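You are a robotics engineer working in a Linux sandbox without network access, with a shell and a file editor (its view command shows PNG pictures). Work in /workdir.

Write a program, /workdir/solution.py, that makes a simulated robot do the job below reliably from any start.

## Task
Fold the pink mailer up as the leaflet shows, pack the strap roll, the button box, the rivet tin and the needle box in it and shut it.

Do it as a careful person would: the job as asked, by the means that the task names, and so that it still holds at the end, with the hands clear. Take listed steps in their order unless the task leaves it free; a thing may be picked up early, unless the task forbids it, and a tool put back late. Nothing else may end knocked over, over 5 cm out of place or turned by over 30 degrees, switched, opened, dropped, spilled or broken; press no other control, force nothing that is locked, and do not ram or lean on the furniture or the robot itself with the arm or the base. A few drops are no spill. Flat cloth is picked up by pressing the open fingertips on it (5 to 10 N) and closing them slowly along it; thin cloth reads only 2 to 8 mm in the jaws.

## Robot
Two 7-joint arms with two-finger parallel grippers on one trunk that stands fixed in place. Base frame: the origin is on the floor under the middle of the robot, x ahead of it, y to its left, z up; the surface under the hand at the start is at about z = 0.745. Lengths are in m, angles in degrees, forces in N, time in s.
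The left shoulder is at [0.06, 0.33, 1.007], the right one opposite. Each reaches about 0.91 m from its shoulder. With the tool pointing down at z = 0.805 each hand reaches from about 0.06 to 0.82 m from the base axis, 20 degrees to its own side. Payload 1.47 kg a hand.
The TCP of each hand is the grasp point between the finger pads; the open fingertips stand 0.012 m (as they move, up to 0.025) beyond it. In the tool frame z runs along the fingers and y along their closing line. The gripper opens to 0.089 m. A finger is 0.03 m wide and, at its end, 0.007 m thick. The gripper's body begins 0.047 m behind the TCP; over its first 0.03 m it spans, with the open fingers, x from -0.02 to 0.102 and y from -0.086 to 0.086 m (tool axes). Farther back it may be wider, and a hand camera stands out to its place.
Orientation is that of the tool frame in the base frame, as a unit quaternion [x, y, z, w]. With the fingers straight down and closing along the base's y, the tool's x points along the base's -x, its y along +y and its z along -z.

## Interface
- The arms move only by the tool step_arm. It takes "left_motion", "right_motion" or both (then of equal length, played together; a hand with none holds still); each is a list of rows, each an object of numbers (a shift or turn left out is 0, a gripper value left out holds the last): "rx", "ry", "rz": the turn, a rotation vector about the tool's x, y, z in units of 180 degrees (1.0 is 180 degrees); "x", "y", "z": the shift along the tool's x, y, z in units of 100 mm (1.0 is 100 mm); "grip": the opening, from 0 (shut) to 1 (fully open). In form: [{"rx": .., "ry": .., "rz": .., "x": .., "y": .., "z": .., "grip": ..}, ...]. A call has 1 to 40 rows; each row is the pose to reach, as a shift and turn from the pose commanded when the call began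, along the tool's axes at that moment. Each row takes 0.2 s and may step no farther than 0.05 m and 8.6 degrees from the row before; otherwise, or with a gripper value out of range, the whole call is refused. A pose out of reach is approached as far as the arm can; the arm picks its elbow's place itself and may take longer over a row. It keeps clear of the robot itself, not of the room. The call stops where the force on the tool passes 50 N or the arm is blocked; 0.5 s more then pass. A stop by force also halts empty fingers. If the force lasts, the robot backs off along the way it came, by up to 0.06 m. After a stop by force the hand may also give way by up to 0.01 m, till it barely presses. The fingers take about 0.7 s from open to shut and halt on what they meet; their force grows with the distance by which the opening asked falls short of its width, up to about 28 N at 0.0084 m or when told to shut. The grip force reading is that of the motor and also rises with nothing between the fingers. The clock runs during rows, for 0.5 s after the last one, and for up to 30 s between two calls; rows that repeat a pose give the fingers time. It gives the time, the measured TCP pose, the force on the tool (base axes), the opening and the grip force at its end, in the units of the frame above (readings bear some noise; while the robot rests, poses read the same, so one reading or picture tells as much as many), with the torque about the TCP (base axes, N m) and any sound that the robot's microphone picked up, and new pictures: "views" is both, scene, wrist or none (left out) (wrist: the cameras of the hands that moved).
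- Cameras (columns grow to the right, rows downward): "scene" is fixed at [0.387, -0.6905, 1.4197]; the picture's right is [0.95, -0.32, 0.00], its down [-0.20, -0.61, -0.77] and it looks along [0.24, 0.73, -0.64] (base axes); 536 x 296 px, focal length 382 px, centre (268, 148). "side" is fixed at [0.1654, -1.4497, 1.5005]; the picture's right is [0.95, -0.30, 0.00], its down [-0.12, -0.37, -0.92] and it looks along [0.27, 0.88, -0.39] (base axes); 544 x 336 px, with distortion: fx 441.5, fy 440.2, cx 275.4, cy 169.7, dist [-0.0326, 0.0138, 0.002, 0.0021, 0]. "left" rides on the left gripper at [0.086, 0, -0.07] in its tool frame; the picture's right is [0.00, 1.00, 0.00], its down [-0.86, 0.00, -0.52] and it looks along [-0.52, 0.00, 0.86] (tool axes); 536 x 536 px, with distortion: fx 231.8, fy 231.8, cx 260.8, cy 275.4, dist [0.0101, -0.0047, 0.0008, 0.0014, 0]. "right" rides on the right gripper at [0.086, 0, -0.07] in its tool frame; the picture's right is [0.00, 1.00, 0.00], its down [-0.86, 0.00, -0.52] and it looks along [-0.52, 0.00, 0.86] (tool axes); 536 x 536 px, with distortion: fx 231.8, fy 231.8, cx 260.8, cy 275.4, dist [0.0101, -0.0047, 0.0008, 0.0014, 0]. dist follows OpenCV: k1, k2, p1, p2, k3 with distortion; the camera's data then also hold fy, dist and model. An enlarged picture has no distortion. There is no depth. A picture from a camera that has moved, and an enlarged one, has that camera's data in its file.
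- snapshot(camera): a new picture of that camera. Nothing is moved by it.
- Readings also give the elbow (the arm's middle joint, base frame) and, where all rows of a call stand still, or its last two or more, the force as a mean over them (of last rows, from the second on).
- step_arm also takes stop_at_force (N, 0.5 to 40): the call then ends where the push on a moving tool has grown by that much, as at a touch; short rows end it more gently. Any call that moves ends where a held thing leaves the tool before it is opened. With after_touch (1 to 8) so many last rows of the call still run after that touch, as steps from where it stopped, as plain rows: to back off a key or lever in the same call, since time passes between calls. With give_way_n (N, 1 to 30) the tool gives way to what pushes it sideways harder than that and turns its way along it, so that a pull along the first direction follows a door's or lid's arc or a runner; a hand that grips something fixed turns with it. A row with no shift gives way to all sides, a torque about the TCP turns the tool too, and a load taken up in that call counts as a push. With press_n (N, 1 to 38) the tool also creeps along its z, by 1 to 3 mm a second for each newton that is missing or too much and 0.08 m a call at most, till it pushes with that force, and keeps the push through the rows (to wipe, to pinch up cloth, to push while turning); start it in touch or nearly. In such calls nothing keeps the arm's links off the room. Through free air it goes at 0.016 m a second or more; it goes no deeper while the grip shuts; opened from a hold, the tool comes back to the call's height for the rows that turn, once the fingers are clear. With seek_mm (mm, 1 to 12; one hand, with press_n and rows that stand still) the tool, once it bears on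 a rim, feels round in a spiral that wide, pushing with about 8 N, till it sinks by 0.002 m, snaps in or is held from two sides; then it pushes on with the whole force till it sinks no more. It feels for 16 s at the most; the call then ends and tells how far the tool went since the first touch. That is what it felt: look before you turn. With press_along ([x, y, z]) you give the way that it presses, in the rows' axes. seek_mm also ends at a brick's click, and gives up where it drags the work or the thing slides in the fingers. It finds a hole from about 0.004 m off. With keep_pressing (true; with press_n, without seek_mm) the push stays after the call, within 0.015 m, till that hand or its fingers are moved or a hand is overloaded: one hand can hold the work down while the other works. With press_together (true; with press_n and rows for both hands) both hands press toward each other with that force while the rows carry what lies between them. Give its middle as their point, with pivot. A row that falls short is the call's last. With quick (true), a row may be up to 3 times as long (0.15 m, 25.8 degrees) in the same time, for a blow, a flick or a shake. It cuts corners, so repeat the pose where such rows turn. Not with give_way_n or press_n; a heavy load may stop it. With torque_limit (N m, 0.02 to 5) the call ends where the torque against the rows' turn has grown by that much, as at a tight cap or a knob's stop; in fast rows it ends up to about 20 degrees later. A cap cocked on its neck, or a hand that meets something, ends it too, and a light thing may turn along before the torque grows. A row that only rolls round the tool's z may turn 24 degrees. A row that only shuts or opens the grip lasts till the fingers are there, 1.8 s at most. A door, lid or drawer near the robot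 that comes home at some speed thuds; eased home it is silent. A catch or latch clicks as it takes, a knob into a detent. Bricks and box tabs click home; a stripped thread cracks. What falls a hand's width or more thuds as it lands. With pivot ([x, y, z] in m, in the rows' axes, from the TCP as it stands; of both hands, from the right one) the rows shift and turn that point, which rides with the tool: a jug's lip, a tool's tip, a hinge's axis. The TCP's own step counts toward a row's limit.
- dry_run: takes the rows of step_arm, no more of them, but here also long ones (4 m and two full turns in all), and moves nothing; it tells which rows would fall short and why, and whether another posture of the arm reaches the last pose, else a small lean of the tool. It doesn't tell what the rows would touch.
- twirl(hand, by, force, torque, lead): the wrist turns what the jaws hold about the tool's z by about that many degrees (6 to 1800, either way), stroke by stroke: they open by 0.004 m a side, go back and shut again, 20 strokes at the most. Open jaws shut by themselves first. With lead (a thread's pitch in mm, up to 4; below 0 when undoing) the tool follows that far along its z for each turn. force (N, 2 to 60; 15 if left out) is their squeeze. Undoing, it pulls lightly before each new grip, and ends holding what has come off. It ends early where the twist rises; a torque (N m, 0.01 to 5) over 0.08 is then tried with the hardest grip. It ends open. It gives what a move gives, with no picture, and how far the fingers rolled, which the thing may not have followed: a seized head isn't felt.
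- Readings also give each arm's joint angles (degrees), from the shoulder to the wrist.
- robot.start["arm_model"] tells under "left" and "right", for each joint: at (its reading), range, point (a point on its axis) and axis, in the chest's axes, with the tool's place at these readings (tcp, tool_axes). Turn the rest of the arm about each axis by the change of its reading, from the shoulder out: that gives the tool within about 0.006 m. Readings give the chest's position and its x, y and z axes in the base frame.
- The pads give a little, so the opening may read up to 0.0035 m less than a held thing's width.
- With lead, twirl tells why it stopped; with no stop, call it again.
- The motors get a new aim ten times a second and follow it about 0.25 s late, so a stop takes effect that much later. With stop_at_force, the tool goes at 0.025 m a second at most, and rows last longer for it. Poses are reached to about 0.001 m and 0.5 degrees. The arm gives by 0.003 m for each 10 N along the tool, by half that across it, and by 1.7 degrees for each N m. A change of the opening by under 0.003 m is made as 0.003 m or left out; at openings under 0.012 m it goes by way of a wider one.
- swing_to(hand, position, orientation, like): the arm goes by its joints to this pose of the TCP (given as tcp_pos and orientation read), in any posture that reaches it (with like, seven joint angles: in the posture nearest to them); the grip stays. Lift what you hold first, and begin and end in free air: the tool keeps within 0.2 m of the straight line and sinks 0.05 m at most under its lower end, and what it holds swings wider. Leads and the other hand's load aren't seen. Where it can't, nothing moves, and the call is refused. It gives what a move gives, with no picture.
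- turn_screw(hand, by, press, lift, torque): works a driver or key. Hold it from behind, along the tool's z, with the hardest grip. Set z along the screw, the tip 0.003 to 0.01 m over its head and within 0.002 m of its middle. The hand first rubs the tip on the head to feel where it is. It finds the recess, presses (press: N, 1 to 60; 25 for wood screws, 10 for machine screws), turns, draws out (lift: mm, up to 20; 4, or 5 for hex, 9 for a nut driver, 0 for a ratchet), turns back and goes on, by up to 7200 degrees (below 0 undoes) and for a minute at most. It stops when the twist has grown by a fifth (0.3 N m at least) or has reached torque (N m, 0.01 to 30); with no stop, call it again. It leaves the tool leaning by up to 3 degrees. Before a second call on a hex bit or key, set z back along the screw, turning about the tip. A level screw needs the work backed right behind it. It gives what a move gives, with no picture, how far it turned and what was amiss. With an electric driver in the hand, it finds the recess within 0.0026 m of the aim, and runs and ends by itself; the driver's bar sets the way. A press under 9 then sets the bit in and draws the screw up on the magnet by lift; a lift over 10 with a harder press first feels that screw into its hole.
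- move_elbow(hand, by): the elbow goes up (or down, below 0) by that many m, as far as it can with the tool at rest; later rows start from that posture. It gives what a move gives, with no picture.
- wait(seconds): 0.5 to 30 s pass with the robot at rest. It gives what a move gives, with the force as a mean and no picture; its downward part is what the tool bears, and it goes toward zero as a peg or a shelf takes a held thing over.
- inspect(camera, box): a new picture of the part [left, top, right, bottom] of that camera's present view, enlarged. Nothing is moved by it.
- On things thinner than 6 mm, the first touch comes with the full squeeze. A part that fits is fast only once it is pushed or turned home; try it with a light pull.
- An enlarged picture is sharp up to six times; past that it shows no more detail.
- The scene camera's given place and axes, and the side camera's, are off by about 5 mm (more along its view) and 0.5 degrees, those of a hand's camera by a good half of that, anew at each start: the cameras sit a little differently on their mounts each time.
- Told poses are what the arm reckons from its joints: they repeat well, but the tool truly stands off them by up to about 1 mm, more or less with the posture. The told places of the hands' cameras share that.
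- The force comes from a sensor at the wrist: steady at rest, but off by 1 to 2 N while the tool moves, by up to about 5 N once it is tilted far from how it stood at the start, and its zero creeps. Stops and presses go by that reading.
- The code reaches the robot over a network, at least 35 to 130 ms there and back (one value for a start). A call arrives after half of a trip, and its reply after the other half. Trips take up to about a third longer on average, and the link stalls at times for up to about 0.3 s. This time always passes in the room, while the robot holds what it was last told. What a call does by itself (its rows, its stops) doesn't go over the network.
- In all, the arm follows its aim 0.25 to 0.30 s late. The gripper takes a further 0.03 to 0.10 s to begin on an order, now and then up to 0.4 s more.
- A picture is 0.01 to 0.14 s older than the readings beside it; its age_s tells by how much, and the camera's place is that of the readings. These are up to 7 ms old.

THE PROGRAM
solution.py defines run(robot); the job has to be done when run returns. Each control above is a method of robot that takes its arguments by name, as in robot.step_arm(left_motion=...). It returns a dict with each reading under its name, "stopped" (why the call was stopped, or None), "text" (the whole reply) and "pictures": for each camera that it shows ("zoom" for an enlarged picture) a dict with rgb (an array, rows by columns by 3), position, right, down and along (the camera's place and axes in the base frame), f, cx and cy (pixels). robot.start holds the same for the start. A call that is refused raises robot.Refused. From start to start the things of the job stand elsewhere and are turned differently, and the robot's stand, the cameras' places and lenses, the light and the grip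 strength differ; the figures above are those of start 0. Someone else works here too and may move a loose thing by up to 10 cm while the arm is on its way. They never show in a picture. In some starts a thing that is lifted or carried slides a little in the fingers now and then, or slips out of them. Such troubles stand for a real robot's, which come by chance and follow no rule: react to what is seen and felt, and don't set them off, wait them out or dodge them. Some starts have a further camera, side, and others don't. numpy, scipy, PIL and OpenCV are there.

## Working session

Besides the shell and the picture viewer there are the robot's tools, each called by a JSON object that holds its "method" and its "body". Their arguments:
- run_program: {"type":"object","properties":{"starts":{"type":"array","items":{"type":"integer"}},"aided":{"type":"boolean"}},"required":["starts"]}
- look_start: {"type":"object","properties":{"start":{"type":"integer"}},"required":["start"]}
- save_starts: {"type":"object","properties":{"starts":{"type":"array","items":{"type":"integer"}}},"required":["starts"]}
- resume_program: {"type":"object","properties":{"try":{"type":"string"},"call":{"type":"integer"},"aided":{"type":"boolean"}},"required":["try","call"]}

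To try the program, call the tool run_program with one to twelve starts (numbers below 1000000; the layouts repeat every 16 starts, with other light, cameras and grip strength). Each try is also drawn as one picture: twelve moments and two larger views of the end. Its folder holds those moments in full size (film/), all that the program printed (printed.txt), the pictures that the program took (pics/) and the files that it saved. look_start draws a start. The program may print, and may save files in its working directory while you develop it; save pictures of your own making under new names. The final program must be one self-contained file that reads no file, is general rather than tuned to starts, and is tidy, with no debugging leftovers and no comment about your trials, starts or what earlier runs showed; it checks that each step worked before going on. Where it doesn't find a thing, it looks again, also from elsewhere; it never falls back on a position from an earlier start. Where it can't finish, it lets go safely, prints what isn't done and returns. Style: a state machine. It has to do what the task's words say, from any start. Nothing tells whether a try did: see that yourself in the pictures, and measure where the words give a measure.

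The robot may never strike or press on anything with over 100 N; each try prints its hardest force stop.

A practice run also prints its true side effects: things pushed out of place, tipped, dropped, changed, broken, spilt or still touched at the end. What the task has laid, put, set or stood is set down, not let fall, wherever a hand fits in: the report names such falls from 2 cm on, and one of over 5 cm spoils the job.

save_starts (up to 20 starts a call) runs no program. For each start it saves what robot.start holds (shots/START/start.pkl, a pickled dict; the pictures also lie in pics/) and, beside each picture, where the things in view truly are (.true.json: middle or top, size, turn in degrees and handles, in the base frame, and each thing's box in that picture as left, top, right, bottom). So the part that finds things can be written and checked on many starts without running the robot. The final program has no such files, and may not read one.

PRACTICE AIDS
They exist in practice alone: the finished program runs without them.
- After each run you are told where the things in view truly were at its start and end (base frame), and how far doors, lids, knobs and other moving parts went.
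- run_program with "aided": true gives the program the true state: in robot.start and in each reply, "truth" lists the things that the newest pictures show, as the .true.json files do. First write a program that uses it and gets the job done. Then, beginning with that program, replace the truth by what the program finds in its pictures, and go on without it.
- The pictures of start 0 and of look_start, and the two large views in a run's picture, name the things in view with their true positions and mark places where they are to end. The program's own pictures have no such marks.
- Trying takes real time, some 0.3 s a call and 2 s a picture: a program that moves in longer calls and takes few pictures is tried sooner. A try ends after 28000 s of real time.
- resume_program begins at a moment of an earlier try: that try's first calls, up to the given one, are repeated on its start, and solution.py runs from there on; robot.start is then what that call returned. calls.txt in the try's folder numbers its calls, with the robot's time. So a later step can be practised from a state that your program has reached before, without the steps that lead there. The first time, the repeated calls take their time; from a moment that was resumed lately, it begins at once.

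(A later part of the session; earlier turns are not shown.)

{"method": "run_program", "body": {"starts": [200,201,202,203,204,205,206,207,208,209,210,211]}}

```text
start 200: the program ran to its end; ended at 569 s after 295 calls; force stops 0; side effects: none; picture: runs/075_start200/film.png
truly, at the start (base frame, m): pink mailer middle [0.445, -0.045, 0.746], turned -104.0 degrees; strap roll middle [0.545, 0.335, 0.76], turned -70.0 degrees; pink mailer inside top [0.449, -0.046, 0.748], turned -104.0 degrees; button box middle [0.459, 0.308, 0.759], turned -75.0 degrees; rivet tin middle [0.562, -0.34, 0.759], turned -78.0 degrees; needle box middle [0.474, -0.355, 0.758], turned -83.0 degrees; pink mailer left wall top middle [0.483, 0.115, 0.746], turned to 0.0 degrees (shut 90.0, open 0.0); pink mailer left inner wall middle [0.491, 0.148, 0.746], turned to 0.0 degrees (shut 90.0, open 0.0); pink mailer left outer wall middle [0.475, 0.081, 0.746], turned to 0.0 degrees (shut 90.0, open 0.0); pink mailer left front ear middle [0.384, 0.095, 0.746], turned to -0.0 degrees (shut 90.0, open 0.0); pink mailer left back ear middle [0.562, 0.052, 0.746], turned to 0.0 degrees (shut 90.0, open 0.0); pink mailer right wall top middle [0.406, -0.206, 0.746], turned to 0.0 degrees (shut 90.0, open 0.0); pink mailer right inner wall middle [0.398, -0.239, 0.746], turned to 0.0 degrees (shut 90.0, open 0.0); pink mailer right outer wall middle [0.414, -0.172, 0.746], turned to 0.0 degrees (shut 90.0, open 0.0); pink mailer right back ear middle [0.505, -0.186, 0.746], turned to 0.0 degrees (shut 90.0, open 0.0); pink mailer front wall middle [0.354, -0.024, 0.746], turned to 0.0 degrees (shut 90.0, open 0.0)
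truly, at the end (base frame, m): pink mailer middle [0.486, -0.027, 0.746], turned -82.0 degrees; strap roll middle [0.512, 0.01, 0.758], turned -103.0 degrees; pink mailer inside top [0.49, -0.026, 0.748], turned -82.0 degrees; button box middle [0.46, 0.008, 0.757], turned 97.0 degrees; rivet tin middle [0.523, -0.055, 0.757], turned -29.0 degrees; needle box middle [0.478, -0.064, 0.756], turned -80.0 degrees; pink mailer right wall top middle [0.499, -0.121, 0.809], turned to 92.7 degrees (shut 90.0, open 0.0); pink mailer left wall top middle [0.472, 0.068, 0.81], turned to 90.1 degrees (shut 90.0, open 0.0); pink mailer right front ear middle [0.465, -0.126, 0.777], turned to 89.5 degrees (shut 90.0, open 0.0); pink mailer left front ear middle [0.438, 0.062, 0.777], turned to 89.5 degrees (shut 90.0, open 0.0); pink mailer right outer wall middle [0.5, -0.124, 0.778], turned to 89.6 degrees (shut 90.0, open 0.0); pink mailer left outer wall middle [0.471, 0.071, 0.778], turned to 89.6 degrees (shut 90.0, open 0.0); pink mailer right lid wing middle [0.498, -0.111, 0.784], turned to 93.8 degrees (shut 90.0, open 0.0); notions tray middle [0.518, -0.348, 0.75], turned -80.0 degrees; pink mailer right inner wall middle [0.499, -0.117, 0.778], turned to 86.7 degrees (shut 90.0, open 0.0); pink mailer left inner wall middle [0.472, 0.064, 0.778], turned to 89.2 degrees (shut 90.0, open 0.0)
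truly, parts that move: pink mailer left wall top turns from 90 (shut) to 0 (open) degrees: 0 at the start, 0 to 98.3 on the way, 90.1 at the end; pink mailer left inner wall turns from 90 (shut) to 0 (open) degrees: 0 at the start, 0 to 106.8 on the way, 89.2 at the end; pink mailer left outer wall turns from 90 (shut) to 0 (open) degrees: 0 at the start, 0 to 90.5 on the way, 89.6 at the end; pink mailer left front ear turns from 90 (shut) to 0 (open) degrees: -0 at the start, -0.1 to 168.6 on the way, 89.5 at the end; pink mailer left back ear turns from 90 (shut) to 0 (open) degrees: 0 at the start, -10.4 to 153.8 on the way, 89.6 at the end; pink mailer right wall top turns from 90 (shut) to 0 (open) degrees: 0 at the start, 0 to 98.2 on the way, 92.7 at the end; pink mailer right inner wall turns from 90 (shut) to 0 (open) degrees: 0 at the start, 0 to 108.2 on the way, 86.7 at the end; pink mailer right outer wall turns from 90 (shut) to 0 (open) degrees: 0 at the start, 0 to 90.4 on the way, 89.6 at the end
The mailer is folded, packed and shut.

start 201: the program ran to its end; ended at 560 s after 294 calls; force stops 0; side effects: none; picture: runs/075_start201/film.png
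truly, at the start (base frame, m): pink mailer middle [0.522, 0.032, 0.746], turned -119.0 degrees; strap roll middle [0.614, 0.369, 0.76], turned -83.0 degrees; pink mailer inside top [0.526, 0.03, 0.748], turned -119.0 degrees; button box middle [0.525, 0.363, 0.759], turned -88.0 degrees; rivet tin middle [0.596, -0.335, 0.759], turned -94.0 degrees; needle box middle [0.507, -0.325, 0.758], turned -99.0 degrees; pink mailer left front ear middle [0.502, 0.184, 0.746], turned to -0.0 degrees (shut 90.0, open 0.0); pink mailer right inner wall middle [0.425, -0.142, 0.746], turned to 0.0 degrees (shut 90.0, open 0.0); pink mailer front wall middle [0.442, 0.078, 0.746], turned to 0.0 degrees (shut 90.0, open 0.0); pink mailer right wall top middle [0.442, -0.112, 0.746], turned to 0.0 degrees (shut 90.0, open 0.0); pink mailer right outer wall middle [0.459, -0.081, 0.746], turned to 0.0 degrees (shut 90.0, open 0.0); pink mailer left outer wall middle [0.586, 0.146, 0.746], turned to 0.0 degrees (shut 90.0, open 0.0); pink mailer right back ear middle [0.543, -0.119, 0.746], turned to 0.0 degrees (shut 90.0, open 0.0); pink mailer left wall top middle [0.603, 0.176, 0.746], turned to 0.0 degrees (shut 90.0, open 0.0); pink mailer right front ear middle [0.383, -0.03, 0.746], turned to -0.0 degrees (shut 90.0, open 0.0); pink mailer left inner wall middle [0.62, 0.206, 0.746], turned to 0.0 degrees (shut 90.0, open 0.0)
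truly, at the end (base frame, m): pink mailer middle [0.48, 0.019, 0.746], turned -87.0 degrees; strap roll middle [0.511, 0.059, 0.758], turned -121.0 degrees; pink mailer inside top [0.484, 0.019, 0.748], turned -87.0 degrees; button box middle [0.458, 0.054, 0.757], turned 92.0 degrees; rivet tin middle [0.513, -0.012, 0.757], turned -49.0 degrees; needle box middle [0.468, -0.016, 0.756], turned -87.0 degrees; pink mailer left wall top middle [0.476, 0.114, 0.809], turned to 92.9 degrees (shut 90.0, open 0.0); pink mailer right wall top middle [0.485, -0.076, 0.81], turned to 85.1 degrees (shut 90.0, open 0.0); pink mailer left front ear middle [0.442, 0.113, 0.777], turned to 89.5 degrees (shut 90.0, open 0.0); pink mailer right front ear middle [0.45, -0.077, 0.777], turned to 89.5 degrees (shut 90.0, open 0.0); pink mailer left outer wall middle [0.476, 0.118, 0.778], turned to 89.6 degrees (shut 90.0, open 0.0); pink mailer right outer wall middle [0.485, -0.079, 0.778], turned to 89.6 degrees (shut 90.0, open 0.0); pink mailer left lid wing middle [0.477, 0.103, 0.784], turned to 97.5 degrees (shut 90.0, open 0.0); pink mailer left inner wall middle [0.476, 0.11, 0.778], turned to 86.4 degrees (shut 90.0, open 0.0); pink mailer right inner wall middle [0.484, -0.072, 0.779], turned to 94.3 degrees (shut 90.0, open 0.0); pink mailer right lid wing middle [0.484, -0.066, 0.784], turned to 95.0 degrees (shut 90.0, open 0.0)
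truly, parts that move: pink mailer left front ear turns from 90 (shut) to 0 (open) degrees: -0 at the start, -0 to 168.2 on the way, 89.5 at the end; pink mailer right inner wall turns from 90 (shut) to 0 (open) degrees: 0 at the start, 0 to 107.5 on the way, 94.3 at the end; pink mailer front wall turns from 90 (shut) to 0 (open) degrees: 0 at the start, 0 to 133.8 on the way, 89.2 at the end; pink mailer right wall top turns from 90 (shut) to 0 (open) degrees: 0 at the start, 0 to 97.6 on the way, 85.1 at the end; pink mailer right outer wall turns from 90 (shut) to 0 (open) degrees: 0 at the start, 0 to 90.4 on the way, 89.6 at the end; pink mailer left outer wall turns from 90 (shut) to 0 (open) degrees: 0 at the start, 0 to 90.4 on the way, 89.6 at the end; pink mailer right back ear turns from 90 (shut) to 0 (open) degrees: 0 at the start, -23.7 to 148.5 on the way, 89.6 at the end; pink mailer left wall top turns from 90 (shut) to 0 (open) degrees: 0 at the start, 0 to 98.3 on the way, 92.9 at the end
The mailer is folded, packed and shut.

start 202: the program ran to its end; ended at 563 s after 302 calls; force stops 0; side effects: none; picture: runs/075_start202/film.png
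truly, at the start (base frame, m): pink mailer middle [0.395, 0.012, 0.746], turned -97.0 degrees; strap roll middle [0.51, 0.337, 0.76], turned -92.0 degrees; pink mailer inside top [0.399, 0.011, 0.748], turned -97.0 degrees; button box middle [0.421, 0.345, 0.759], turned -97.0 degrees; rivet tin middle [0.495, -0.32, 0.759], turned -92.0 degrees; needle box middle [0.406, -0.313, 0.758], turned -97.0 degrees; pink mailer right back ear middle [0.47, -0.121, 0.746], turned to 0.0 degrees (shut 90.0, open 0.0); pink mailer right outer wall middle [0.378, -0.117, 0.746], turned to 0.0 degrees (shut 90.0, open 0.0); pink mailer right wall top middle [0.374, -0.152, 0.746], turned to 0.0 degrees (shut 90.0, open 0.0); pink mailer right inner wall middle [0.37, -0.186, 0.746], turned to 0.0 degrees (shut 90.0, open 0.0); pink mailer right lid wing middle [0.565, -0.121, 0.746], turned to 0.0 degrees (shut 90.0, open 0.0); pink mailer back wall middle [0.487, 0.0, 0.746], turned to -0.0 degrees (shut 90.0, open 0.0); pink mailer right front ear middle [0.288, -0.098, 0.746], turned to -0.0 degrees (shut 90.0, open 0.0); pink mailer left wall top middle [0.416, 0.175, 0.746], turned to 0.0 degrees (shut 90.0, open 0.0); pink mailer left outer wall middle [0.412, 0.141, 0.746], turned to 0.0 degrees (shut 90.0, open 0.0); pink mailer left inner wall middle [0.42, 0.209, 0.746], turned to 0.0 degrees (shut 90.0, open 0.0)
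truly, at the end (base frame, m): pink mailer middle [0.452, 0.011, 0.746], turned -87.0 degrees; strap roll middle [0.482, 0.052, 0.758], turned -131.0 degrees; pink mailer inside top [0.456, 0.012, 0.748], turned -87.0 degrees; button box middle [0.43, 0.049, 0.757], turned 92.0 degrees; rivet tin middle [0.488, -0.02, 0.757], turned -48.0 degrees; needle box middle [0.44, -0.025, 0.756], turned -85.0 degrees; pink mailer right wall top middle [0.457, -0.084, 0.81], turned to 89.7 degrees (shut 90.0, open 0.0); pink mailer left wall top middle [0.446, 0.106, 0.809], turned to 92.6 degrees (shut 90.0, open 0.0); pink mailer left front ear middle [0.412, 0.104, 0.777], turned to 89.5 degrees (shut 90.0, open 0.0); pink mailer right front ear middle [0.423, -0.086, 0.777], turned to 89.5 degrees (shut 90.0, open 0.0); pink mailer right outer wall middle [0.457, -0.087, 0.778], turned to 89.6 degrees (shut 90.0, open 0.0); pink mailer left outer wall middle [0.446, 0.11, 0.778], turned to 89.6 degrees (shut 90.0, open 0.0); pink mailer right lid wing middle [0.457, -0.073, 0.784], turned to 95.3 degrees (shut 90.0, open 0.0); pink mailer right inner wall middle [0.457, -0.08, 0.779], turned to 89.7 degrees (shut 90.0, open 0.0); notions tray middle [0.45, -0.316, 0.75], turned -95.0 degrees; pink mailer left lid wing middle [0.447, 0.096, 0.784], turned to 95.7 degrees (shut 90.0, open 0.0)
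truly, parts that move: pink mailer right back ear turns from 90 (shut) to 0 (open) degrees: 0 at the start, -20.6 to 153.3 on the way, 89.6 at the end; pink mailer right outer wall turns from 90 (shut) to 0 (open) degrees: 0 at the start, 0 to 90.4 on the way, 89.6 at the end; pink mailer right wall top turns from 90 (shut) to 0 (open) degrees: 0 at the start, 0 to 98.4 on the way, 89.7 at the end; pink mailer right inner wall turns from 90 (shut) to 0 (open) degrees: 0 at the start, 0 to 108.9 on the way, 89.7 at the end; pink mailer right lid wing turns from 90 (shut) to 0 (open) degrees: 0 at the start, 0 to 166.6 on the way, 95.3 at the end; pink mailer back wall turns from 90 (shut) to 0 (open) degrees: -0 at the start, -0.1 to 144.8 on the way, 91 at the end; pink mailer right front ear turns from 90 (shut) to 0 (open) degrees: -0 at the start, -0 to 164.4 on the way, 89.5 at the end; pink mailer left wall top turns from 90 (shut) to 0 (open) degrees: 0 at the start, 0 to 98.3 on the way, 92.6 at the end
The mailer is folded, packed and shut.

start 203: the program ran to its end; ended at 543 s after 295 calls; force stops 0; side effects: none; picture: runs/075_start203/film.png
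truly, at the start (base frame, m): pink mailer middle [0.476, -0.126, 0.746], turned -111.0 degrees; strap roll middle [0.541, 0.231, 0.76], turned -88.0 degrees; pink mailer inside top [0.48, -0.127, 0.748], turned -111.0 degrees; button box middle [0.451, 0.232, 0.759], turned -93.0 degrees; rivet tin middle [0.566, -0.48, 0.759], turned -77.0 degrees; needle box middle [0.478, -0.497, 0.758], turned -82.0 degrees; pink mailer left front ear middle [0.434, 0.021, 0.746], turned to -0.0 degrees (shut 90.0, open 0.0); pink mailer left wall top middle [0.535, 0.029, 0.746], turned to 0.0 degrees (shut 90.0, open 0.0); pink mailer left inner wall middle [0.547, 0.061, 0.746], turned to 0.0 degrees (shut 90.0, open 0.0); pink mailer left outer wall middle [0.523, -0.004, 0.746], turned to 0.0 degrees (shut 90.0, open 0.0); pink mailer front wall middle [0.39, -0.093, 0.746], turned to 0.0 degrees (shut 90.0, open 0.0); trim tray middle [0.496, 0.231, 0.75], turned -91.0 degrees; pink mailer left back ear middle [0.606, -0.044, 0.746], turned to 0.0 degrees (shut 90.0, open 0.0); notions tray middle [0.522, -0.488, 0.75], turned -79.0 degrees; pink mailer right inner wall middle [0.405, -0.312, 0.746], turned to 0.0 degrees (shut 90.0, open 0.0); pink mailer back wall middle [0.563, -0.159, 0.746], turned to -0.0 degrees (shut 90.0, open 0.0)
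truly, at the end (base frame, m): pink mailer middle [0.476, -0.106, 0.746], turned -90.0 degrees; strap roll middle [0.504, -0.075, 0.758], turned -131.0 degrees; pink mailer inside top [0.48, -0.106, 0.748], turned -90.0 degrees; button box middle [0.452, -0.068, 0.757], turned 89.0 degrees; rivet tin middle [0.507, -0.137, 0.757], turned -34.0 degrees; needle box middle [0.461, -0.143, 0.756], turned -89.0 degrees; pink mailer left wall top middle [0.476, -0.011, 0.809], turned to 92.7 degrees (shut 90.0, open 0.0); pink mailer right wall top middle [0.476, -0.201, 0.81], turned to 88.0 degrees (shut 90.0, open 0.0); pink mailer left front ear middle [0.442, -0.011, 0.777], turned to 89.5 degrees (shut 90.0, open 0.0); pink mailer right front ear middle [0.441, -0.201, 0.777], turned to 89.5 degrees (shut 90.0, open 0.0); pink mailer left outer wall middle [0.476, -0.008, 0.778], turned to 89.6 degrees (shut 90.0, open 0.0); pink mailer right outer wall middle [0.476, -0.205, 0.778], turned to 89.6 degrees (shut 90.0, open 0.0); pink mailer left lid wing middle [0.476, -0.022, 0.784], turned to 96.9 degrees (shut 90.0, open 0.0); pink mailer left inner wall middle [0.476, -0.015, 0.778], turned to 86.7 degrees (shut 90.0, open 0.0); pink mailer right inner wall middle [0.476, -0.198, 0.779], turned to 91.3 degrees (shut 90.0, open 0.0); pink mailer right lid wing middle [0.476, -0.19, 0.784], turned to 98.2 degrees (shut 90.0, open 0.0)
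truly, parts that move: pink mailer left front ear turns from 90 (shut) to 0 (open) degrees: -0 at the start, -0.5 to 168.6 on the way, 89.5 at the end; pink mailer left wall top turns from 90 (shut) to 0 (open) degrees: 0 at the start, 0 to 98.3 on the way, 92.7 at the end; pink mailer left inner wall turns from 90 (shut) to 0 (open) degrees: 0 at the start, 0 to 108 on the way, 86.7 at the end; pink mailer left outer wall turns from 90 (shut) to 0 (open) degrees: 0 at the start, 0 to 90.4 on the way, 89.6 at the end; pink mailer front wall turns from 90 (shut) to 0 (open) degrees: 0 at the start, 0 to 134.5 on the way, 89.2 at the end; pink mailer left back ear turns from 90 (shut) to 0 (open) degrees: 0 at the start, -10.7 to 158 on the way, 89.6 at the end; pink mailer right inner wall turns from 90 (shut) to 0 (open) degrees: 0 at the start, 0 to 109.4 on the way, 91.3 at the end; pink mailer back wall turns from 90 (shut) to 0 (open) degrees: -0 at the start, -0 to 146 on the way, 91.2 at the end
The mailer is folded, packed and shut.

start 204: the program ran to its end; ended at 564 s after 309 calls; force stops 0; side effects: none; picture: runs/075_start204/film.png
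truly, at the start (base frame, m): pink mailer middle [0.487, 0.047, 0.746], turned -76.0 degrees; strap roll middle [0.541, 0.429, 0.76], turned -83.0 degrees; pink mailer inside top [0.491, 0.048, 0.748], turned -76.0 degrees; button box middle [0.451, 0.422, 0.759], turned -88.0 degrees; rivet tin middle [0.551, -0.266, 0.759], turned -74.0 degrees; needle box middle [0.463, -0.287, 0.758], turned -80.0 degrees; pink mailer left inner wall middle [0.44, 0.24, 0.746], turned to 0.0 degrees (shut 90.0, open 0.0); pink mailer left wall top middle [0.448, 0.207, 0.746], turned to 0.0 degrees (shut 90.0, open 0.0); pink mailer left outer wall middle [0.456, 0.173, 0.746], turned to 0.0 degrees (shut 90.0, open 0.0); pink mailer left front ear middle [0.369, 0.144, 0.746], turned to -0.0 degrees (shut 90.0, open 0.0); pink mailer right front ear middle [0.427, -0.094, 0.746], turned to -0.0 degrees (shut 90.0, open 0.0); pink mailer left back ear middle [0.547, 0.187, 0.746], turned to 0.0 degrees (shut 90.0, open 0.0); pink mailer right outer wall middle [0.518, -0.08, 0.746], turned to 0.0 degrees (shut 90.0, open 0.0); pink mailer right wall top middle [0.526, -0.113, 0.746], turned to 0.0 degrees (shut 90.0, open 0.0); pink mailer front wall middle [0.397, 0.025, 0.746], turned to 0.0 degrees (shut 90.0, open 0.0); trim tray middle [0.496, 0.426, 0.75], turned -86.0 degrees
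truly, at the end (base frame, m): pink mailer middle [0.481, 0.086, 0.746], turned -95.0 degrees; strap roll middle [0.515, 0.12, 0.758], turned -127.0 degrees; pink mailer inside top [0.485, 0.086, 0.748], turned -95.0 degrees; button box middle [0.463, 0.127, 0.757], turned 84.0 degrees; rivet tin middle [0.511, 0.051, 0.757], turned -37.0 degrees; needle box middle [0.465, 0.05, 0.756], turned -93.0 degrees; pink mailer left wall top middle [0.488, 0.181, 0.809], turned to 91.2 degrees (shut 90.0, open 0.0); pink mailer right wall top middle [0.473, -0.009, 0.809], turned to 92.8 degrees (shut 90.0, open 0.0); pink mailer left front ear middle [0.454, 0.184, 0.777], turned to 89.5 degrees (shut 90.0, open 0.0); pink mailer right front ear middle [0.439, -0.006, 0.777], turned to 89.5 degrees (shut 90.0, open 0.0); pink mailer left outer wall middle [0.489, 0.184, 0.778], turned to 89.6 degrees (shut 90.0, open 0.0); pink mailer right outer wall middle [0.473, -0.012, 0.778], turned to 89.6 degrees (shut 90.0, open 0.0); pink mailer left lid wing middle [0.488, 0.171, 0.784], turned to 95.1 degrees (shut 90.0, open 0.0); pink mailer left inner wall middle [0.488, 0.177, 0.778], turned to 88.1 degrees (shut 90.0, open 0.0); pink mailer right lid wing middle [0.474, 0.002, 0.784], turned to 96.6 degrees (shut 90.0, open 0.0); pink mailer right inner wall middle [0.473, -0.005, 0.778], turned to 86.6 degrees (shut 90.0, open 0.0)
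truly, parts that move: pink mailer left inner wall turns from 90 (shut) to 0 (open) degrees: 0 at the start, 0 to 108.9 on the way, 88.1 at the end; pink mailer left wall top turns from 90 (shut) to 0 (open) degrees: 0 at the start, 0 to 93.1 on the way, 91.2 at the end; pink mailer left outer wall turns from 90 (shut) to 0 (open) degrees: 0 at the start, 0 to 90.4 on the way, 89.6 at the end; pink mailer left front ear turns from 90 (shut) to 0 (open) degrees: -0 at the start, -0 to 165 on the way, 89.5 at the end; pink mailer right front ear turns from 90 (shut) to 0 (open) degrees: -0 at the start, -0 to 167.4 on the way, 89.5 at the end; pink mailer left back ear turns from 90 (shut) to 0 (open) degrees: 0 at the start, -23.1 to 154.9 on the way, 89.6 at the end; pink mailer right outer wall turns from 90 (shut) to 0 (open) degrees: 0 at the start, 0 to 90.4 on the way, 89.6 at the end; pink mailer right wall top turns from 90 (shut) to 0 (open) degrees: 0 at the start, 0 to 98.4 on the way, 92.8 at the end
The mailer is folded, packed and shut.

start 205: the program ran to its end; ended at 638 s after 340 calls; force stops 0; side effects: none; picture: runs/075_start205/film.png
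truly, at the start (base frame, m): pink mailer middle [0.485, -0.081, 0.746], turned -71.0 degrees; strap roll middle [0.596, 0.268, 0.76], turned -99.0 degrees; pink mailer inside top [0.489, -0.079, 0.748], turned -71.0 degrees; button box middle [0.508, 0.286, 0.759], turned -104.0 degrees; rivet tin middle [0.603, -0.405, 0.759], turned -77.0 degrees; needle box middle [0.515, -0.422, 0.758], turned -82.0 degrees; trim tray middle [0.552, 0.277, 0.75], turned -102.0 degrees; pink mailer left inner wall middle [0.42, 0.107, 0.746], turned to 0.0 degrees (shut 90.0, open 0.0); pink mailer left back ear middle [0.532, 0.065, 0.746], turned to 0.0 degrees (shut 90.0, open 0.0); pink mailer left wall top middle [0.431, 0.075, 0.746], turned to 0.0 degrees (shut 90.0, open 0.0); pink mailer left outer wall middle [0.443, 0.042, 0.746], turned to 0.0 degrees (shut 90.0, open 0.0); pink mailer left lid wing middle [0.624, 0.085, 0.746], turned to 0.0 degrees (shut 90.0, open 0.0); pink mailer right front ear middle [0.439, -0.226, 0.746], turned to -0.0 degrees (shut 90.0, open 0.0); pink mailer front wall middle [0.398, -0.111, 0.746], turned to 0.0 degrees (shut 90.0, open 0.0); pink mailer right outer wall middle [0.528, -0.203, 0.746], turned to 0.0 degrees (shut 90.0, open 0.0); pink mailer right wall top middle [0.54, -0.236, 0.746], turned to 0.0 degrees (shut 90.0, open 0.0)
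truly, at the end (base frame, m): pink mailer middle [0.489, -0.074, 0.746], turned -86.0 degrees; strap roll middle [0.518, -0.032, 0.758], turned -134.0 degrees; pink mailer inside top [0.493, -0.073, 0.748], turned -86.0 degrees; button box middle [0.467, -0.036, 0.757], turned 94.0 degrees; rivet tin middle [0.524, -0.104, 0.757], turned -31.0 degrees; needle box middle [0.477, -0.111, 0.756], turned -84.0 degrees; pink mailer left wall top middle [0.481, 0.021, 0.809], turned to 92.5 degrees (shut 90.0, open 0.0); pink mailer right wall top middle [0.496, -0.168, 0.809], turned to 91.2 degrees (shut 90.0, open 0.0); pink mailer left front ear middle [0.447, 0.019, 0.777], turned to 89.5 degrees (shut 90.0, open 0.0); pink mailer right front ear middle [0.462, -0.171, 0.777], turned to 89.5 degrees (shut 90.0, open 0.0); pink mailer left outer wall middle [0.481, 0.025, 0.778], turned to 89.6 degrees (shut 90.0, open 0.0); pink mailer right outer wall middle [0.496, -0.172, 0.778], turned to 89.6 degrees (shut 90.0, open 0.0); pink mailer left lid wing middle [0.482, 0.011, 0.784], turned to 95.7 degrees (shut 90.0, open 0.0); pink mailer left inner wall middle [0.482, 0.018, 0.778], turned to 86.9 degrees (shut 90.0, open 0.0); pink mailer right lid wing middle [0.496, -0.158, 0.784], turned to 95.5 degrees (shut 90.0, open 0.0); pink mailer right inner wall middle [0.496, -0.165, 0.778], turned to 88.2 degrees (shut 90.0, open 0.0)
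truly, parts that move: pink mailer left inner wall turns from 90 (shut) to 0 (open) degrees: 0 at the start, 0 to 109.2 on the way, 86.9 at the end; pink mailer left back ear turns from 90 (shut) to 0 (open) degrees: 0 at the start, -10.1 to 157.7 on the way, 89.6 at the end; pink mailer left wall top turns from 90 (shut) to 0 (open) degrees: 0 at the start, 0 to 98.7 on the way, 92.5 at the end; pink mailer left outer wall turns from 90 (shut) to 0 (open) degrees: 0 at the start, -0.1 to 90.4 on the way, 89.6 at the end; pink mailer left lid wing turns from 90 (shut) to 0 (open) degrees: 0 at the start, 0 to 166.8 on the way, 95.7 at the end; pink mailer right front ear turns from 90 (shut) to 0 (open) degrees: -0 at the start, -0 to 164.6 on the way, 89.5 at the end; pink mailer front wall turns from 90 (shut) to 0 (open) degrees: 0 at the start, 0 to 134 on the way, 89.2 at the end; pink mailer right outer wall turns from 90 (shut) to 0 (open) degrees: 0 at the start, 0 to 90.4 on the way, 89.6 at the end
lift: a finger came down on something beside the needle box
The mailer is folded, packed and shut.

start 206: the program ran to its end; ended at 568 s after 302 calls; force stops 0; side effects: none; picture: runs/075_start206/film.png
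truly, at the start (base frame, m): pink mailer middle [0.564, 0.084, 0.746], turned -67.0 degrees; strap roll middle [0.64, 0.409, 0.76], turned -82.0 degrees; pink mailer inside top [0.567, 0.086, 0.748], turned -67.0 degrees; button box middle [0.55, 0.4, 0.759], turned -87.0 degrees; rivet tin middle [0.636, -0.301, 0.759], turned -104.0 degrees; needle box middle [0.549, -0.275, 0.758], turned -109.0 degrees; trim tray middle [0.595, 0.405, 0.75], turned -85.0 degrees; pink mailer left inner wall middle [0.487, 0.268, 0.746], turned to 0.0 degrees (shut 90.0, open 0.0); pink mailer left back ear middle [0.601, 0.232, 0.746], turned to 0.0 degrees (shut 90.0, open 0.0); pink mailer left wall top middle [0.5, 0.236, 0.746], turned to 0.0 degrees (shut 90.0, open 0.0); pink mailer right front ear middle [0.526, -0.064, 0.746], turned to -0.0 degrees (shut 90.0, open 0.0); pink mailer left lid wing middle [0.692, 0.257, 0.746], turned to 0.0 degrees (shut 90.0, open 0.0); pink mailer left outer wall middle [0.514, 0.204, 0.746], turned to 0.0 degrees (shut 90.0, open 0.0); pink mailer front wall middle [0.478, 0.048, 0.746], turned to 0.0 degrees (shut 90.0, open 0.0); pink mailer right wall top middle [0.627, -0.068, 0.746], turned to 0.0 degrees (shut 90.0, open 0.0); pink mailer right outer wall middle [0.614, -0.036, 0.746], turned to 0.0 degrees (shut 90.0, open 0.0)
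truly, at the end (base frame, m): pink mailer middle [0.48, 0.061, 0.746], turned -95.0 degrees; strap roll middle [0.515, 0.095, 0.758], turned -129.0 degrees; pink mailer inside top [0.484, 0.06, 0.748], turned -95.0 degrees; button box middle [0.463, 0.101, 0.757], turned 84.0 degrees; rivet tin middle [0.509, 0.026, 0.757], turned -69.0 degrees; needle box middle [0.463, 0.026, 0.756], turned -93.0 degrees; pink mailer left wall top middle [0.488, 0.156, 0.809], turned to 92.8 degrees (shut 90.0, open 0.0); pink mailer right wall top middle [0.471, -0.034, 0.809], turned to 92.9 degrees (shut 90.0, open 0.0); pink mailer left front ear middle [0.454, 0.159, 0.777], turned to 89.5 degrees (shut 90.0, open 0.0); pink mailer right front ear middle [0.437, -0.031, 0.777], turned to 89.5 degrees (shut 90.0, open 0.0); pink mailer left outer wall middle [0.489, 0.159, 0.778], turned to 89.6 degrees (shut 90.0, open 0.0); pink mailer right outer wall middle [0.471, -0.037, 0.778], turned to 89.6 degrees (shut 90.0, open 0.0); pink mailer left lid wing middle [0.488, 0.145, 0.784], turned to 96.5 degrees (shut 90.0, open 0.0); pink mailer left inner wall middle [0.488, 0.152, 0.778], turned to 86.5 degrees (shut 90.0, open 0.0); pink mailer right lid wing middle [0.473, -0.023, 0.784], turned to 96.2 degrees (shut 90.0, open 0.0); pink mailer right inner wall middle [0.472, -0.03, 0.778], turned to 86.4 degrees (shut 90.0, open 0.0)
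truly, parts that move: pink mailer left inner wall turns from 90 (shut) to 0 (open) degrees: 0 at the start, 0 to 108.7 on the way, 86.5 at the end; pink mailer left back ear turns from 90 (shut) to 0 (open) degrees: 0 at the start, -23.1 to 151.8 on the way, 89.6 at the end; pink mailer left wall top turns from 90 (shut) to 0 (open) degrees: 0 at the start, 0 to 98.2 on the way, 92.8 at the end; pink mailer right front ear turns from 90 (shut) to 0 (open) degrees: -0 at the start, -0 to 162.9 on the way, 89.5 at the end; pink mailer left lid wing turns from 90 (shut) to 0 (open) degrees: 0 at the start, 0 to 168 on the way, 96.5 at the end; pink mailer left outer wall turns from 90 (shut) to 0 (open) degrees: 0 at the start, 0 to 90.4 on the way, 89.6 at the end; pink mailer front wall turns from 90 (shut) to 0 (open) degrees: 0 at the start, 0 to 133.8 on the way, 89.2 at the end; pink mailer right wall top turns from 90 (shut) to 0 (open) degrees: 0 at the start, 0 to 98.4 on the way, 92.9 at the end
The mailer is folded, packed and shut.

start 207: the program ran to its end; ended at 582 s after 303 calls; force stops 0; side effects: none; picture: runs/075_start207/film.png
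truly, at the start (base frame, m): pink mailer middle [0.553, 0.03, 0.746], turned -82.0 degrees; strap roll middle [0.673, 0.368, 0.76], turned -111.0 degrees; pink mailer inside top [0.557, 0.031, 0.748], turned -82.0 degrees; button box middle [0.591, 0.404, 0.759], turned -116.0 degrees; rivet tin middle [0.658, -0.337, 0.759], turned -89.0 degrees; needle box middle [0.568, -0.335, 0.758], turned -94.0 degrees; pink mailer right front ear middle [0.48, -0.104, 0.746], turned to -0.0 degrees (shut 90.0, open 0.0); pink mailer left front ear middle [0.444, 0.138, 0.746], turned to -0.0 degrees (shut 90.0, open 0.0); pink mailer left wall top middle [0.529, 0.193, 0.746], turned to 0.0 degrees (shut 90.0, open 0.0); pink mailer left inner wall middle [0.524, 0.227, 0.746], turned to 0.0 degrees (shut 90.0, open 0.0); pink mailer left outer wall middle [0.534, 0.159, 0.746], turned to 0.0 degrees (shut 90.0, open 0.0); pink mailer right wall top middle [0.577, -0.133, 0.746], turned to 0.0 degrees (shut 90.0, open 0.0); pink mailer right outer wall middle [0.572, -0.098, 0.746], turned to 0.0 degrees (shut 90.0, open 0.0); pink mailer right inner wall middle [0.582, -0.167, 0.746], turned to 0.0 degrees (shut 90.0, open 0.0); pink mailer front wall middle [0.461, 0.017, 0.746], turned to 0.0 degrees (shut 90.0, open 0.0); pink mailer left back ear middle [0.626, 0.165, 0.746], turned to 0.0 degrees (shut 90.0, open 0.0)
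truly, at the end (base frame, m): pink mailer middle [0.474, 0.0, 0.746], turned -84.0 degrees; strap roll middle [0.501, 0.037, 0.758], turned -147.0 degrees; pink mailer inside top [0.478, 0.0, 0.748], turned -84.0 degrees; button box middle [0.447, 0.035, 0.757], turned 95.0 degrees; rivet tin middle [0.506, -0.031, 0.757], turned -40.0 degrees; needle box middle [0.464, -0.036, 0.756], turned -84.0 degrees; pink mailer left wall top middle [0.464, 0.095, 0.809], turned to 93.2 degrees (shut 90.0, open 0.0); pink mailer right wall top middle [0.484, -0.095, 0.809], turned to 91.3 degrees (shut 90.0, open 0.0); pink mailer left front ear middle [0.43, 0.091, 0.777], turned to 89.5 degrees (shut 90.0, open 0.0); pink mailer right front ear middle [0.449, -0.098, 0.777], turned to 89.5 degrees (shut 90.0, open 0.0); pink mailer left outer wall middle [0.464, 0.098, 0.778], turned to 89.6 degrees (shut 90.0, open 0.0); pink mailer right outer wall middle [0.484, -0.098, 0.778], turned to 89.6 degrees (shut 90.0, open 0.0); pink mailer left lid wing middle [0.465, 0.084, 0.784], turned to 97.1 degrees (shut 90.0, open 0.0); pink mailer left inner wall middle [0.464, 0.091, 0.778], turned to 86.1 degrees (shut 90.0, open 0.0); pink mailer right inner wall middle [0.483, -0.091, 0.778], turned to 88.0 degrees (shut 90.0, open 0.0); pink mailer right lid wing middle [0.483, -0.083, 0.784], turned to 97.5 degrees (shut 90.0, open 0.0)
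truly, parts that move: pink mailer right front ear turns from 90 (shut) to 0 (open) degrees: -0 at the start, -0.4 to 163 on the way, 89.5 at the end; pink mailer left front ear turns from 90 (shut) to 0 (open) degrees: -0 at the start, -0.4 to 167.1 on the way, 89.5 at the end; pink mailer left wall top turns from 90 (shut) to 0 (open) degrees: 0 at the start, 0 to 98.3 on the way, 93.2 at the end; pink mailer left inner wall turns from 90 (shut) to 0 (open) degrees: 0 at the start, 0 to 108.8 on the way, 86.1 at the end; pink mailer left outer wall turns from 90 (shut) to 0 (open) degrees: 0 at the start, 0 to 90.4 on the way, 89.6 at the end; pink mailer right wall top turns from 90 (shut) to 0 (open) degrees: 0 at the start, 0 to 96.7 on the way, 91.3 at the end; pink mailer right outer wall turns from 90 (shut) to 0 (open) degrees: 0 at the start, 0 to 90.4 on the way, 89.6 at the end; pink mailer right inner wall turns from 90 (shut) to 0 (open) degrees: 0 at the start, 0 to 109.9 on the way, 88 at the end
The mailer is folded, packed and shut.

start 208: the program ran to its end; ended at 572 s after 305 calls; force stops 0; side effects: none; picture: runs/075_start208/film.png
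truly, at the start (base frame, m): pink mailer middle [0.556, 0.065, 0.746], turned -90.0 degrees; strap roll middle [0.654, 0.399, 0.76], turned -93.0 degrees; pink mailer inside top [0.56, 0.065, 0.748], turned -90.0 degrees; button box middle [0.565, 0.408, 0.759], turned -99.0 degrees; rivet tin middle [0.653, -0.275, 0.759], turned -88.0 degrees; needle box middle [0.563, -0.274, 0.758], turned -93.0 degrees; pink mailer left front ear middle [0.464, 0.188, 0.746], turned to -0.0 degrees (shut 90.0, open 0.0); pink mailer front wall middle [0.463, 0.065, 0.746], turned to 0.0 degrees (shut 90.0, open 0.0); pink mailer left outer wall middle [0.556, 0.195, 0.746], turned to 0.0 degrees (shut 90.0, open 0.0); pink mailer left wall top middle [0.556, 0.23, 0.746], turned to 0.0 degrees (shut 90.0, open 0.0); pink mailer left inner wall middle [0.556, 0.264, 0.746], turned to 0.0 degrees (shut 90.0, open 0.0); pink mailer left back ear middle [0.647, 0.187, 0.746], turned to 0.0 degrees (shut 90.0, open 0.0); pink mailer right front ear middle [0.464, -0.057, 0.746], turned to -0.0 degrees (shut 90.0, open 0.0); pink mailer back wall middle [0.649, 0.065, 0.746], turned to -0.0 degrees (shut 90.0, open 0.0); pink mailer right outer wall middle [0.556, -0.065, 0.746], turned to 0.0 degrees (shut 90.0, open 0.0); trim tray middle [0.61, 0.404, 0.75], turned -96.0 degrees
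truly, at the end (base frame, m): pink mailer middle [0.475, 0.066, 0.746], turned -96.0 degrees; strap roll middle [0.506, 0.093, 0.758], turned -142.0 degrees; pink mailer inside top [0.479, 0.065, 0.748], turned -96.0 degrees; button box middle [0.458, 0.106, 0.757], turned 83.0 degrees; rivet tin middle [0.505, 0.03, 0.757], turned -50.0 degrees; needle box middle [0.458, 0.032, 0.756], turned -95.0 degrees; pink mailer left wall top middle [0.485, 0.161, 0.809], turned to 92.6 degrees (shut 90.0, open 0.0); pink mailer right wall top middle [0.464, -0.029, 0.809], turned to 91.6 degrees (shut 90.0, open 0.0); pink mailer left front ear middle [0.451, 0.164, 0.777], turned to 89.5 degrees (shut 90.0, open 0.0); pink mailer right front ear middle [0.43, -0.025, 0.777], turned to 89.5 degrees (shut 90.0, open 0.0); pink mailer left outer wall middle [0.486, 0.164, 0.778], turned to 89.6 degrees (shut 90.0, open 0.0); pink mailer right outer wall middle [0.464, -0.032, 0.778], turned to 89.6 degrees (shut 90.0, open 0.0); pink mailer left lid wing middle [0.485, 0.15, 0.784], turned to 95.9 degrees (shut 90.0, open 0.0); pink mailer left inner wall middle [0.485, 0.157, 0.778], turned to 86.8 degrees (shut 90.0, open 0.0); pink mailer right inner wall middle [0.465, -0.025, 0.778], turned to 87.8 degrees (shut 90.0, open 0.0); pink mailer right lid wing middle [0.466, -0.017, 0.784], turned to 98.7 degrees (shut 90.0, open 0.0)
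truly, parts that move: pink mailer left front ear turns from 90 (shut) to 0 (open) degrees: -0 at the start, -0.4 to 166.3 on the way, 89.5 at the end; pink mailer front wall turns from 90 (shut) to 0 (open) degrees: 0 at the start, 0 to 134.5 on the way, 89.2 at the end; pink mailer left outer wall turns from 90 (shut) to 0 (open) degrees: 0 at the start, 0 to 90.4 on the way, 89.6 at the end; pink mailer left wall top turns from 90 (shut) to 0 (open) degrees: 0 at the start, 0 to 98.4 on the way, 92.6 at the end; pink mailer left inner wall turns from 90 (shut) to 0 (open) degrees: 0 at the start, 0 to 109.1 on the way, 86.8 at the end; pink mailer left back ear turns from 90 (shut) to 0 (open) degrees: 0 at the start, -24.3 to 152.7 on the way, 89.6 at the end; pink mailer right front ear turns from 90 (shut) to 0 (open) degrees: -0 at the start, -0.4 to 169 on the way, 89.5 at the end; pink mailer back wall turns from 90 (shut) to 0 (open) degrees: -0 at the start, -0 to 146.4 on the way, 91.2 at the end
The mailer is folded, packed and shut.

start 209: the program ran to its end; ended at 564 s after 308 calls; force stops 0; side effects: none; picture: runs/075_start209/film.png
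truly, at the start (base frame, m): pink mailer middle [0.422, 0.029, 0.746], turned -85.0 degrees; strap roll middle [0.502, 0.355, 0.76], turned -93.0 degrees; pink mailer inside top [0.426, 0.03, 0.748], turned -85.0 degrees; button box middle [0.412, 0.364, 0.759], turned -99.0 degrees; rivet tin middle [0.503, -0.32, 0.759], turned -67.0 degrees; needle box middle [0.418, -0.351, 0.758], turned -73.0 degrees; pink mailer left wall top middle [0.409, 0.194, 0.746], turned to 0.0 degrees (shut 90.0, open 0.0); pink mailer left outer wall middle [0.412, 0.159, 0.746], turned to 0.0 degrees (shut 90.0, open 0.0); pink mailer left inner wall middle [0.406, 0.228, 0.746], turned to 0.0 degrees (shut 90.0, open 0.0); pink mailer right wall top middle [0.435, -0.135, 0.746], turned to 0.0 degrees (shut 90.0, open 0.0); pink mailer left back ear middle [0.504, 0.159, 0.746], turned to 0.0 degrees (shut 90.0, open 0.0); pink mailer right outer wall middle [0.432, -0.1, 0.746], turned to 0.0 degrees (shut 90.0, open 0.0); pink mailer right inner wall middle [0.437, -0.169, 0.746], turned to 0.0 degrees (shut 90.0, open 0.0); pink mailer left front ear middle [0.321, 0.144, 0.746], turned to -0.0 degrees (shut 90.0, open 0.0); pink mailer right back ear middle [0.523, -0.085, 0.746], turned to 0.0 degrees (shut 90.0, open 0.0); pink mailer right front ear middle [0.34, -0.1, 0.746], turned to -0.0 degrees (shut 90.0, open 0.0)
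truly, at the end (base frame, m): pink mailer middle [0.438, 0.017, 0.746], turned -85.0 degrees; strap roll middle [0.467, 0.057, 0.758], turned -131.0 degrees; pink mailer inside top [0.442, 0.017, 0.748], turned -85.0 degrees; button box middle [0.413, 0.054, 0.757], turned 94.0 degrees; rivet tin middle [0.472, -0.014, 0.757], turned -23.0 degrees; needle box middle [0.427, -0.02, 0.756], turned -85.0 degrees; pink mailer left wall top middle [0.43, 0.112, 0.809], turned to 92.6 degrees (shut 90.0, open 0.0); pink mailer right wall top middle [0.445, -0.078, 0.81], turned to 90.4 degrees (shut 90.0, open 0.0); pink mailer right front ear middle [0.411, -0.08, 0.777], turned to 89.5 degrees (shut 90.0, open 0.0); pink mailer left front ear middle [0.396, 0.109, 0.777], turned to 89.5 degrees (shut 90.0, open 0.0); pink mailer left outer wall middle [0.43, 0.115, 0.778], turned to 89.6 degrees (shut 90.0, open 0.0); pink mailer right outer wall middle [0.446, -0.081, 0.778], turned to 89.6 degrees (shut 90.0, open 0.0); pink mailer left inner wall middle [0.431, 0.108, 0.778], turned to 86.8 degrees (shut 90.0, open 0.0); pink mailer left lid wing middle [0.431, 0.101, 0.784], turned to 97.3 degrees (shut 90.0, open 0.0); pink mailer right inner wall middle [0.445, -0.074, 0.778], turned to 89.0 degrees (shut 90.0, open 0.0); pink mailer right lid wing middle [0.445, -0.067, 0.784], turned to 97.0 degrees (shut 90.0, open 0.0)
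truly, parts that move: pink mailer left wall top turns from 90 (shut) to 0 (open) degrees: 0 at the start, 0 to 98.3 on the way, 92.6 at the end; pink mailer left outer wall turns from 90 (shut) to 0 (open) degrees: 0 at the start, 0 to 90.5 on the way, 89.6 at the end; pink mailer left inner wall turns from 90 (shut) to 0 (open) degrees: 0 at the start, 0 to 107 on the way, 86.8 at the end; pink mailer right wall top turns from 90 (shut) to 0 (open) degrees: 0 at the start, 0 to 91.4 on the way, 90.4 at the end; pink mailer left back ear turns from 90 (shut) to 0 (open) degrees: 0 at the start, -10.3 to 154.7 on the way, 89.6 at the end; pink mailer right outer wall turns from 90 (shut) to 0 (open) degrees: 0 at the start, 0 to 90.4 on the way, 89.6 at the end; pink mailer right inner wall turns from 90 (shut) to 0 (open) degrees: 0 at the start, 0 to 107.1 on the way, 89 at the end; pink mailer left front ear turns from 90 (shut) to 0 (open) degrees: -0 at the start, -0.4 to 167.2 on the way, 89.5 at the end
The mailer is folded, packed and shut.

start 210: the program ran to its end; ended at 600 s after 330 calls; force stops 0; side effects: none; picture: runs/075_start210/film.png
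truly, at the start (base frame, m): pink mailer middle [0.436, 0.052, 0.746], turned -107.0 degrees; strap roll middle [0.542, 0.392, 0.76], turned -82.0 degrees; pink mailer inside top [0.44, 0.051, 0.748], turned -107.0 degrees; button box middle [0.452, 0.384, 0.759], turned -88.0 degrees; rivet tin middle [0.551, -0.307, 0.759], turned -69.0 degrees; needle box middle [0.466, -0.335, 0.758], turned -75.0 degrees; pink mailer left front ear middle [0.383, 0.195, 0.746], turned to -0.0 degrees (shut 90.0, open 0.0); pink mailer left wall top middle [0.483, 0.21, 0.746], turned to 0.0 degrees (shut 90.0, open 0.0); pink mailer right inner wall middle [0.379, -0.139, 0.746], turned to 0.0 degrees (shut 90.0, open 0.0); pink mailer left outer wall middle [0.473, 0.176, 0.746], turned to 0.0 degrees (shut 90.0, open 0.0); pink mailer left inner wall middle [0.493, 0.243, 0.746], turned to 0.0 degrees (shut 90.0, open 0.0); pink mailer right wall top middle [0.389, -0.106, 0.746], turned to 0.0 degrees (shut 90.0, open 0.0); pink mailer right back ear middle [0.489, -0.092, 0.746], turned to 0.0 degrees (shut 90.0, open 0.0); pink mailer right outer wall middle [0.399, -0.073, 0.746], turned to 0.0 degrees (shut 90.0, open 0.0); pink mailer front wall middle [0.347, 0.078, 0.746], turned to 0.0 degrees (shut 90.0, open 0.0); pink mailer right lid wing middle [0.582, -0.107, 0.746], turned to 0.0 degrees (shut 90.0, open 0.0)
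truly, at the end (base frame, m): pink mailer middle [0.481, 0.044, 0.746], turned -90.0 degrees; strap roll middle [0.51, 0.08, 0.758], turned -123.0 degrees; pink mailer inside top [0.485, 0.044, 0.748], turned -90.0 degrees; button box middle [0.457, 0.081, 0.757], turned -89.0 degrees; rivet tin middle [0.515, 0.012, 0.757], turned -28.0 degrees; needle box middle [0.466, 0.006, 0.756], turned -90.0 degrees; pink mailer right wall top middle [0.482, -0.051, 0.81], turned to 90.3 degrees (shut 90.0, open 0.0); pink mailer left wall top middle [0.481, 0.139, 0.809], turned to 91.8 degrees (shut 90.0, open 0.0); pink mailer right front ear middle [0.447, -0.051, 0.777], turned to 89.5 degrees (shut 90.0, open 0.0); pink mailer left front ear middle [0.447, 0.139, 0.777], turned to 89.5 degrees (shut 90.0, open 0.0); pink mailer right outer wall middle [0.482, -0.055, 0.778], turned to 89.6 degrees (shut 90.0, open 0.0); pink mailer left outer wall middle [0.481, 0.142, 0.778], turned to 89.6 degrees (shut 90.0, open 0.0); pink mailer right lid wing middle [0.482, -0.041, 0.784], turned to 95.4 degrees (shut 90.0, open 0.0); pink mailer right inner wall middle [0.482, -0.048, 0.778], turned to 89.0 degrees (shut 90.0, open 0.0); pink mailer left lid wing middle [0.482, 0.129, 0.784], turned to 95.6 degrees (shut 90.0, open 0.0); pink mailer left inner wall middle [0.481, 0.135, 0.778], turned to 87.5 degrees (shut 90.0, open 0.0)
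truly, parts that move: pink mailer left front ear turns from 90 (shut) to 0 (open) degrees: -0 at the start, -0.3 to 167.6 on the way, 89.5 at the end; pink mailer left wall top turns from 90 (shut) to 0 (open) degrees: 0 at the start, 0 to 95.6 on the way, 91.8 at the end; pink mailer right inner wall turns from 90 (shut) to 0 (open) degrees: 0 at the start, 0 to 108.2 on the way, 89 at the end; pink mailer left outer wall turns from 90 (shut) to 0 (open) degrees: 0 at the start, 0 to 90.4 on the way, 89.6 at the end; pink mailer left inner wall turns from 90 (shut) to 0 (open) degrees: 0 at the start, 0 to 109.8 on the way, 87.5 at the end; pink mailer right wall top turns from 90 (shut) to 0 (open) degrees: 0 at the start, 0 to 98.4 on the way, 90.3 at the end; pink mailer right back ear turns from 90 (shut) to 0 (open) degrees: 0 at the start, -11.7 to 156.1 on the way, 89.6 at the end; pink mailer right outer wall turns from 90 (shut) to 0 (open) degrees: 0 at the start, 0 to 90.5 on the way, 89.6 at the end
lift: the button box is not in the jaws
The mailer is folded, packed and shut.

start 211: the program ran to its end; ended at 582 s after 304 calls; force stops 0; side effects: none; picture: runs/075_start211/film.png
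truly, at the start (base frame, m): pink mailer middle [0.449, -0.065, 0.746], turned -57.0 degrees; strap roll middle [0.55, 0.288, 0.76], turned -72.0 degrees; pink mailer inside top [0.453, -0.063, 0.748], turned -57.0 degrees; button box middle [0.463, 0.264, 0.759], turned -77.0 degrees; rivet tin middle [0.552, -0.401, 0.759], turned -74.0 degrees; needle box middle [0.464, -0.421, 0.758], turned -80.0 degrees; pink mailer left back ear middle [0.461, 0.088, 0.746], turned to 0.0 degrees (shut 90.0, open 0.0); pink mailer left wall top middle [0.361, 0.074, 0.746], turned to 0.0 degrees (shut 90.0, open 0.0); pink mailer left lid wing middle [0.546, 0.128, 0.746], turned to 0.0 degrees (shut 90.0, open 0.0); pink mailer left outer wall middle [0.38, 0.045, 0.746], turned to 0.0 degrees (shut 90.0, open 0.0); pink mailer left inner wall middle [0.342, 0.103, 0.746], turned to 0.0 degrees (shut 90.0, open 0.0); pink mailer back wall middle [0.528, -0.015, 0.746], turned to -0.0 degrees (shut 90.0, open 0.0); trim tray middle [0.507, 0.276, 0.75], turned -74.0 degrees; pink mailer lid middle [0.605, 0.034, 0.746], turned to -0.0 degrees (shut 90.0, open 0.0); pink mailer left front ear middle [0.306, -0.011, 0.746], turned to -0.0 degrees (shut 90.0, open 0.0); pink mailer right front ear middle [0.438, -0.217, 0.746], turned to -0.0 degrees (shut 90.0, open 0.0)
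truly, at the end (base frame, m): pink mailer middle [0.481, -0.071, 0.746], turned -89.0 degrees; strap roll middle [0.512, -0.033, 0.758], turned -114.0 degrees; pink mailer inside top [0.485, -0.071, 0.748], turned -89.0 degrees; button box middle [0.46, -0.033, 0.757], turned 88.0 degrees; rivet tin middle [0.516, -0.104, 0.757], turned -29.0 degrees; needle box middle [0.469, -0.109, 0.756], turned -88.0 degrees; pink mailer right wall top middle [0.483, -0.166, 0.809], turned to 91.6 degrees (shut 90.0, open 0.0); pink mailer left wall top middle [0.48, 0.024, 0.809], turned to 92.4 degrees (shut 90.0, open 0.0); pink mailer right front ear middle [0.448, -0.167, 0.777], turned to 89.5 degrees (shut 90.0, open 0.0); pink mailer left front ear middle [0.446, 0.024, 0.777], turned to 89.5 degrees (shut 90.0, open 0.0); pink mailer right outer wall middle [0.483, -0.17, 0.778], turned to 89.6 degrees (shut 90.0, open 0.0); pink mailer left outer wall middle [0.48, 0.027, 0.778], turned to 89.6 degrees (shut 90.0, open 0.0); pink mailer left lid wing middle [0.48, 0.014, 0.784], turned to 95.2 degrees (shut 90.0, open 0.0); pink mailer right inner wall middle [0.483, -0.162, 0.778], turned to 87.8 degrees (shut 90.0, open 0.0); pink mailer right lid wing middle [0.483, -0.154, 0.784], turned to 99.1 degrees (shut 90.0, open 0.0); pink mailer left inner wall middle [0.48, 0.02, 0.778], turned to 86.9 degrees (shut 90.0, open 0.0)
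truly, parts that move: pink mailer left back ear turns from 90 (shut) to 0 (open) degrees: 0 at the start, -10.4 to 157.1 on the way, 89.6 at the end; pink mailer left wall top turns from 90 (shut) to 0 (open) degrees: 0 at the start, 0 to 98.3 on the way, 92.4 at the end; pink mailer left lid wing turns from 90 (shut) to 0 (open) degrees: 0 at the start, 0 to 166.5 on the way, 95.2 at the end; pink mailer left outer wall turns from 90 (shut) to 0 (open) degrees: 0 at the start, 0 to 90.5 on the way, 89.6 at the end; pink mailer left inner wall turns from 90 (shut) to 0 (open) degrees: 0 at the start, 0 to 108.7 on the way, 86.9 at the end; pink mailer back wall turns from 90 (shut) to 0 (open) degrees: -0 at the start, -0 to 145.9 on the way, 91.2 at the end; pink mailer lid turns from 90 (shut) to 0 (open) degrees: -0 at the start, -0.9 to 91 on the way, 91 at the end; pink mailer left front ear turns from 90 (shut) to 0 (open) degrees: -0 at the start, -0.3 to 168.5 on the way, 89.5 at the end
The mailer is folded, packed and shut.
```

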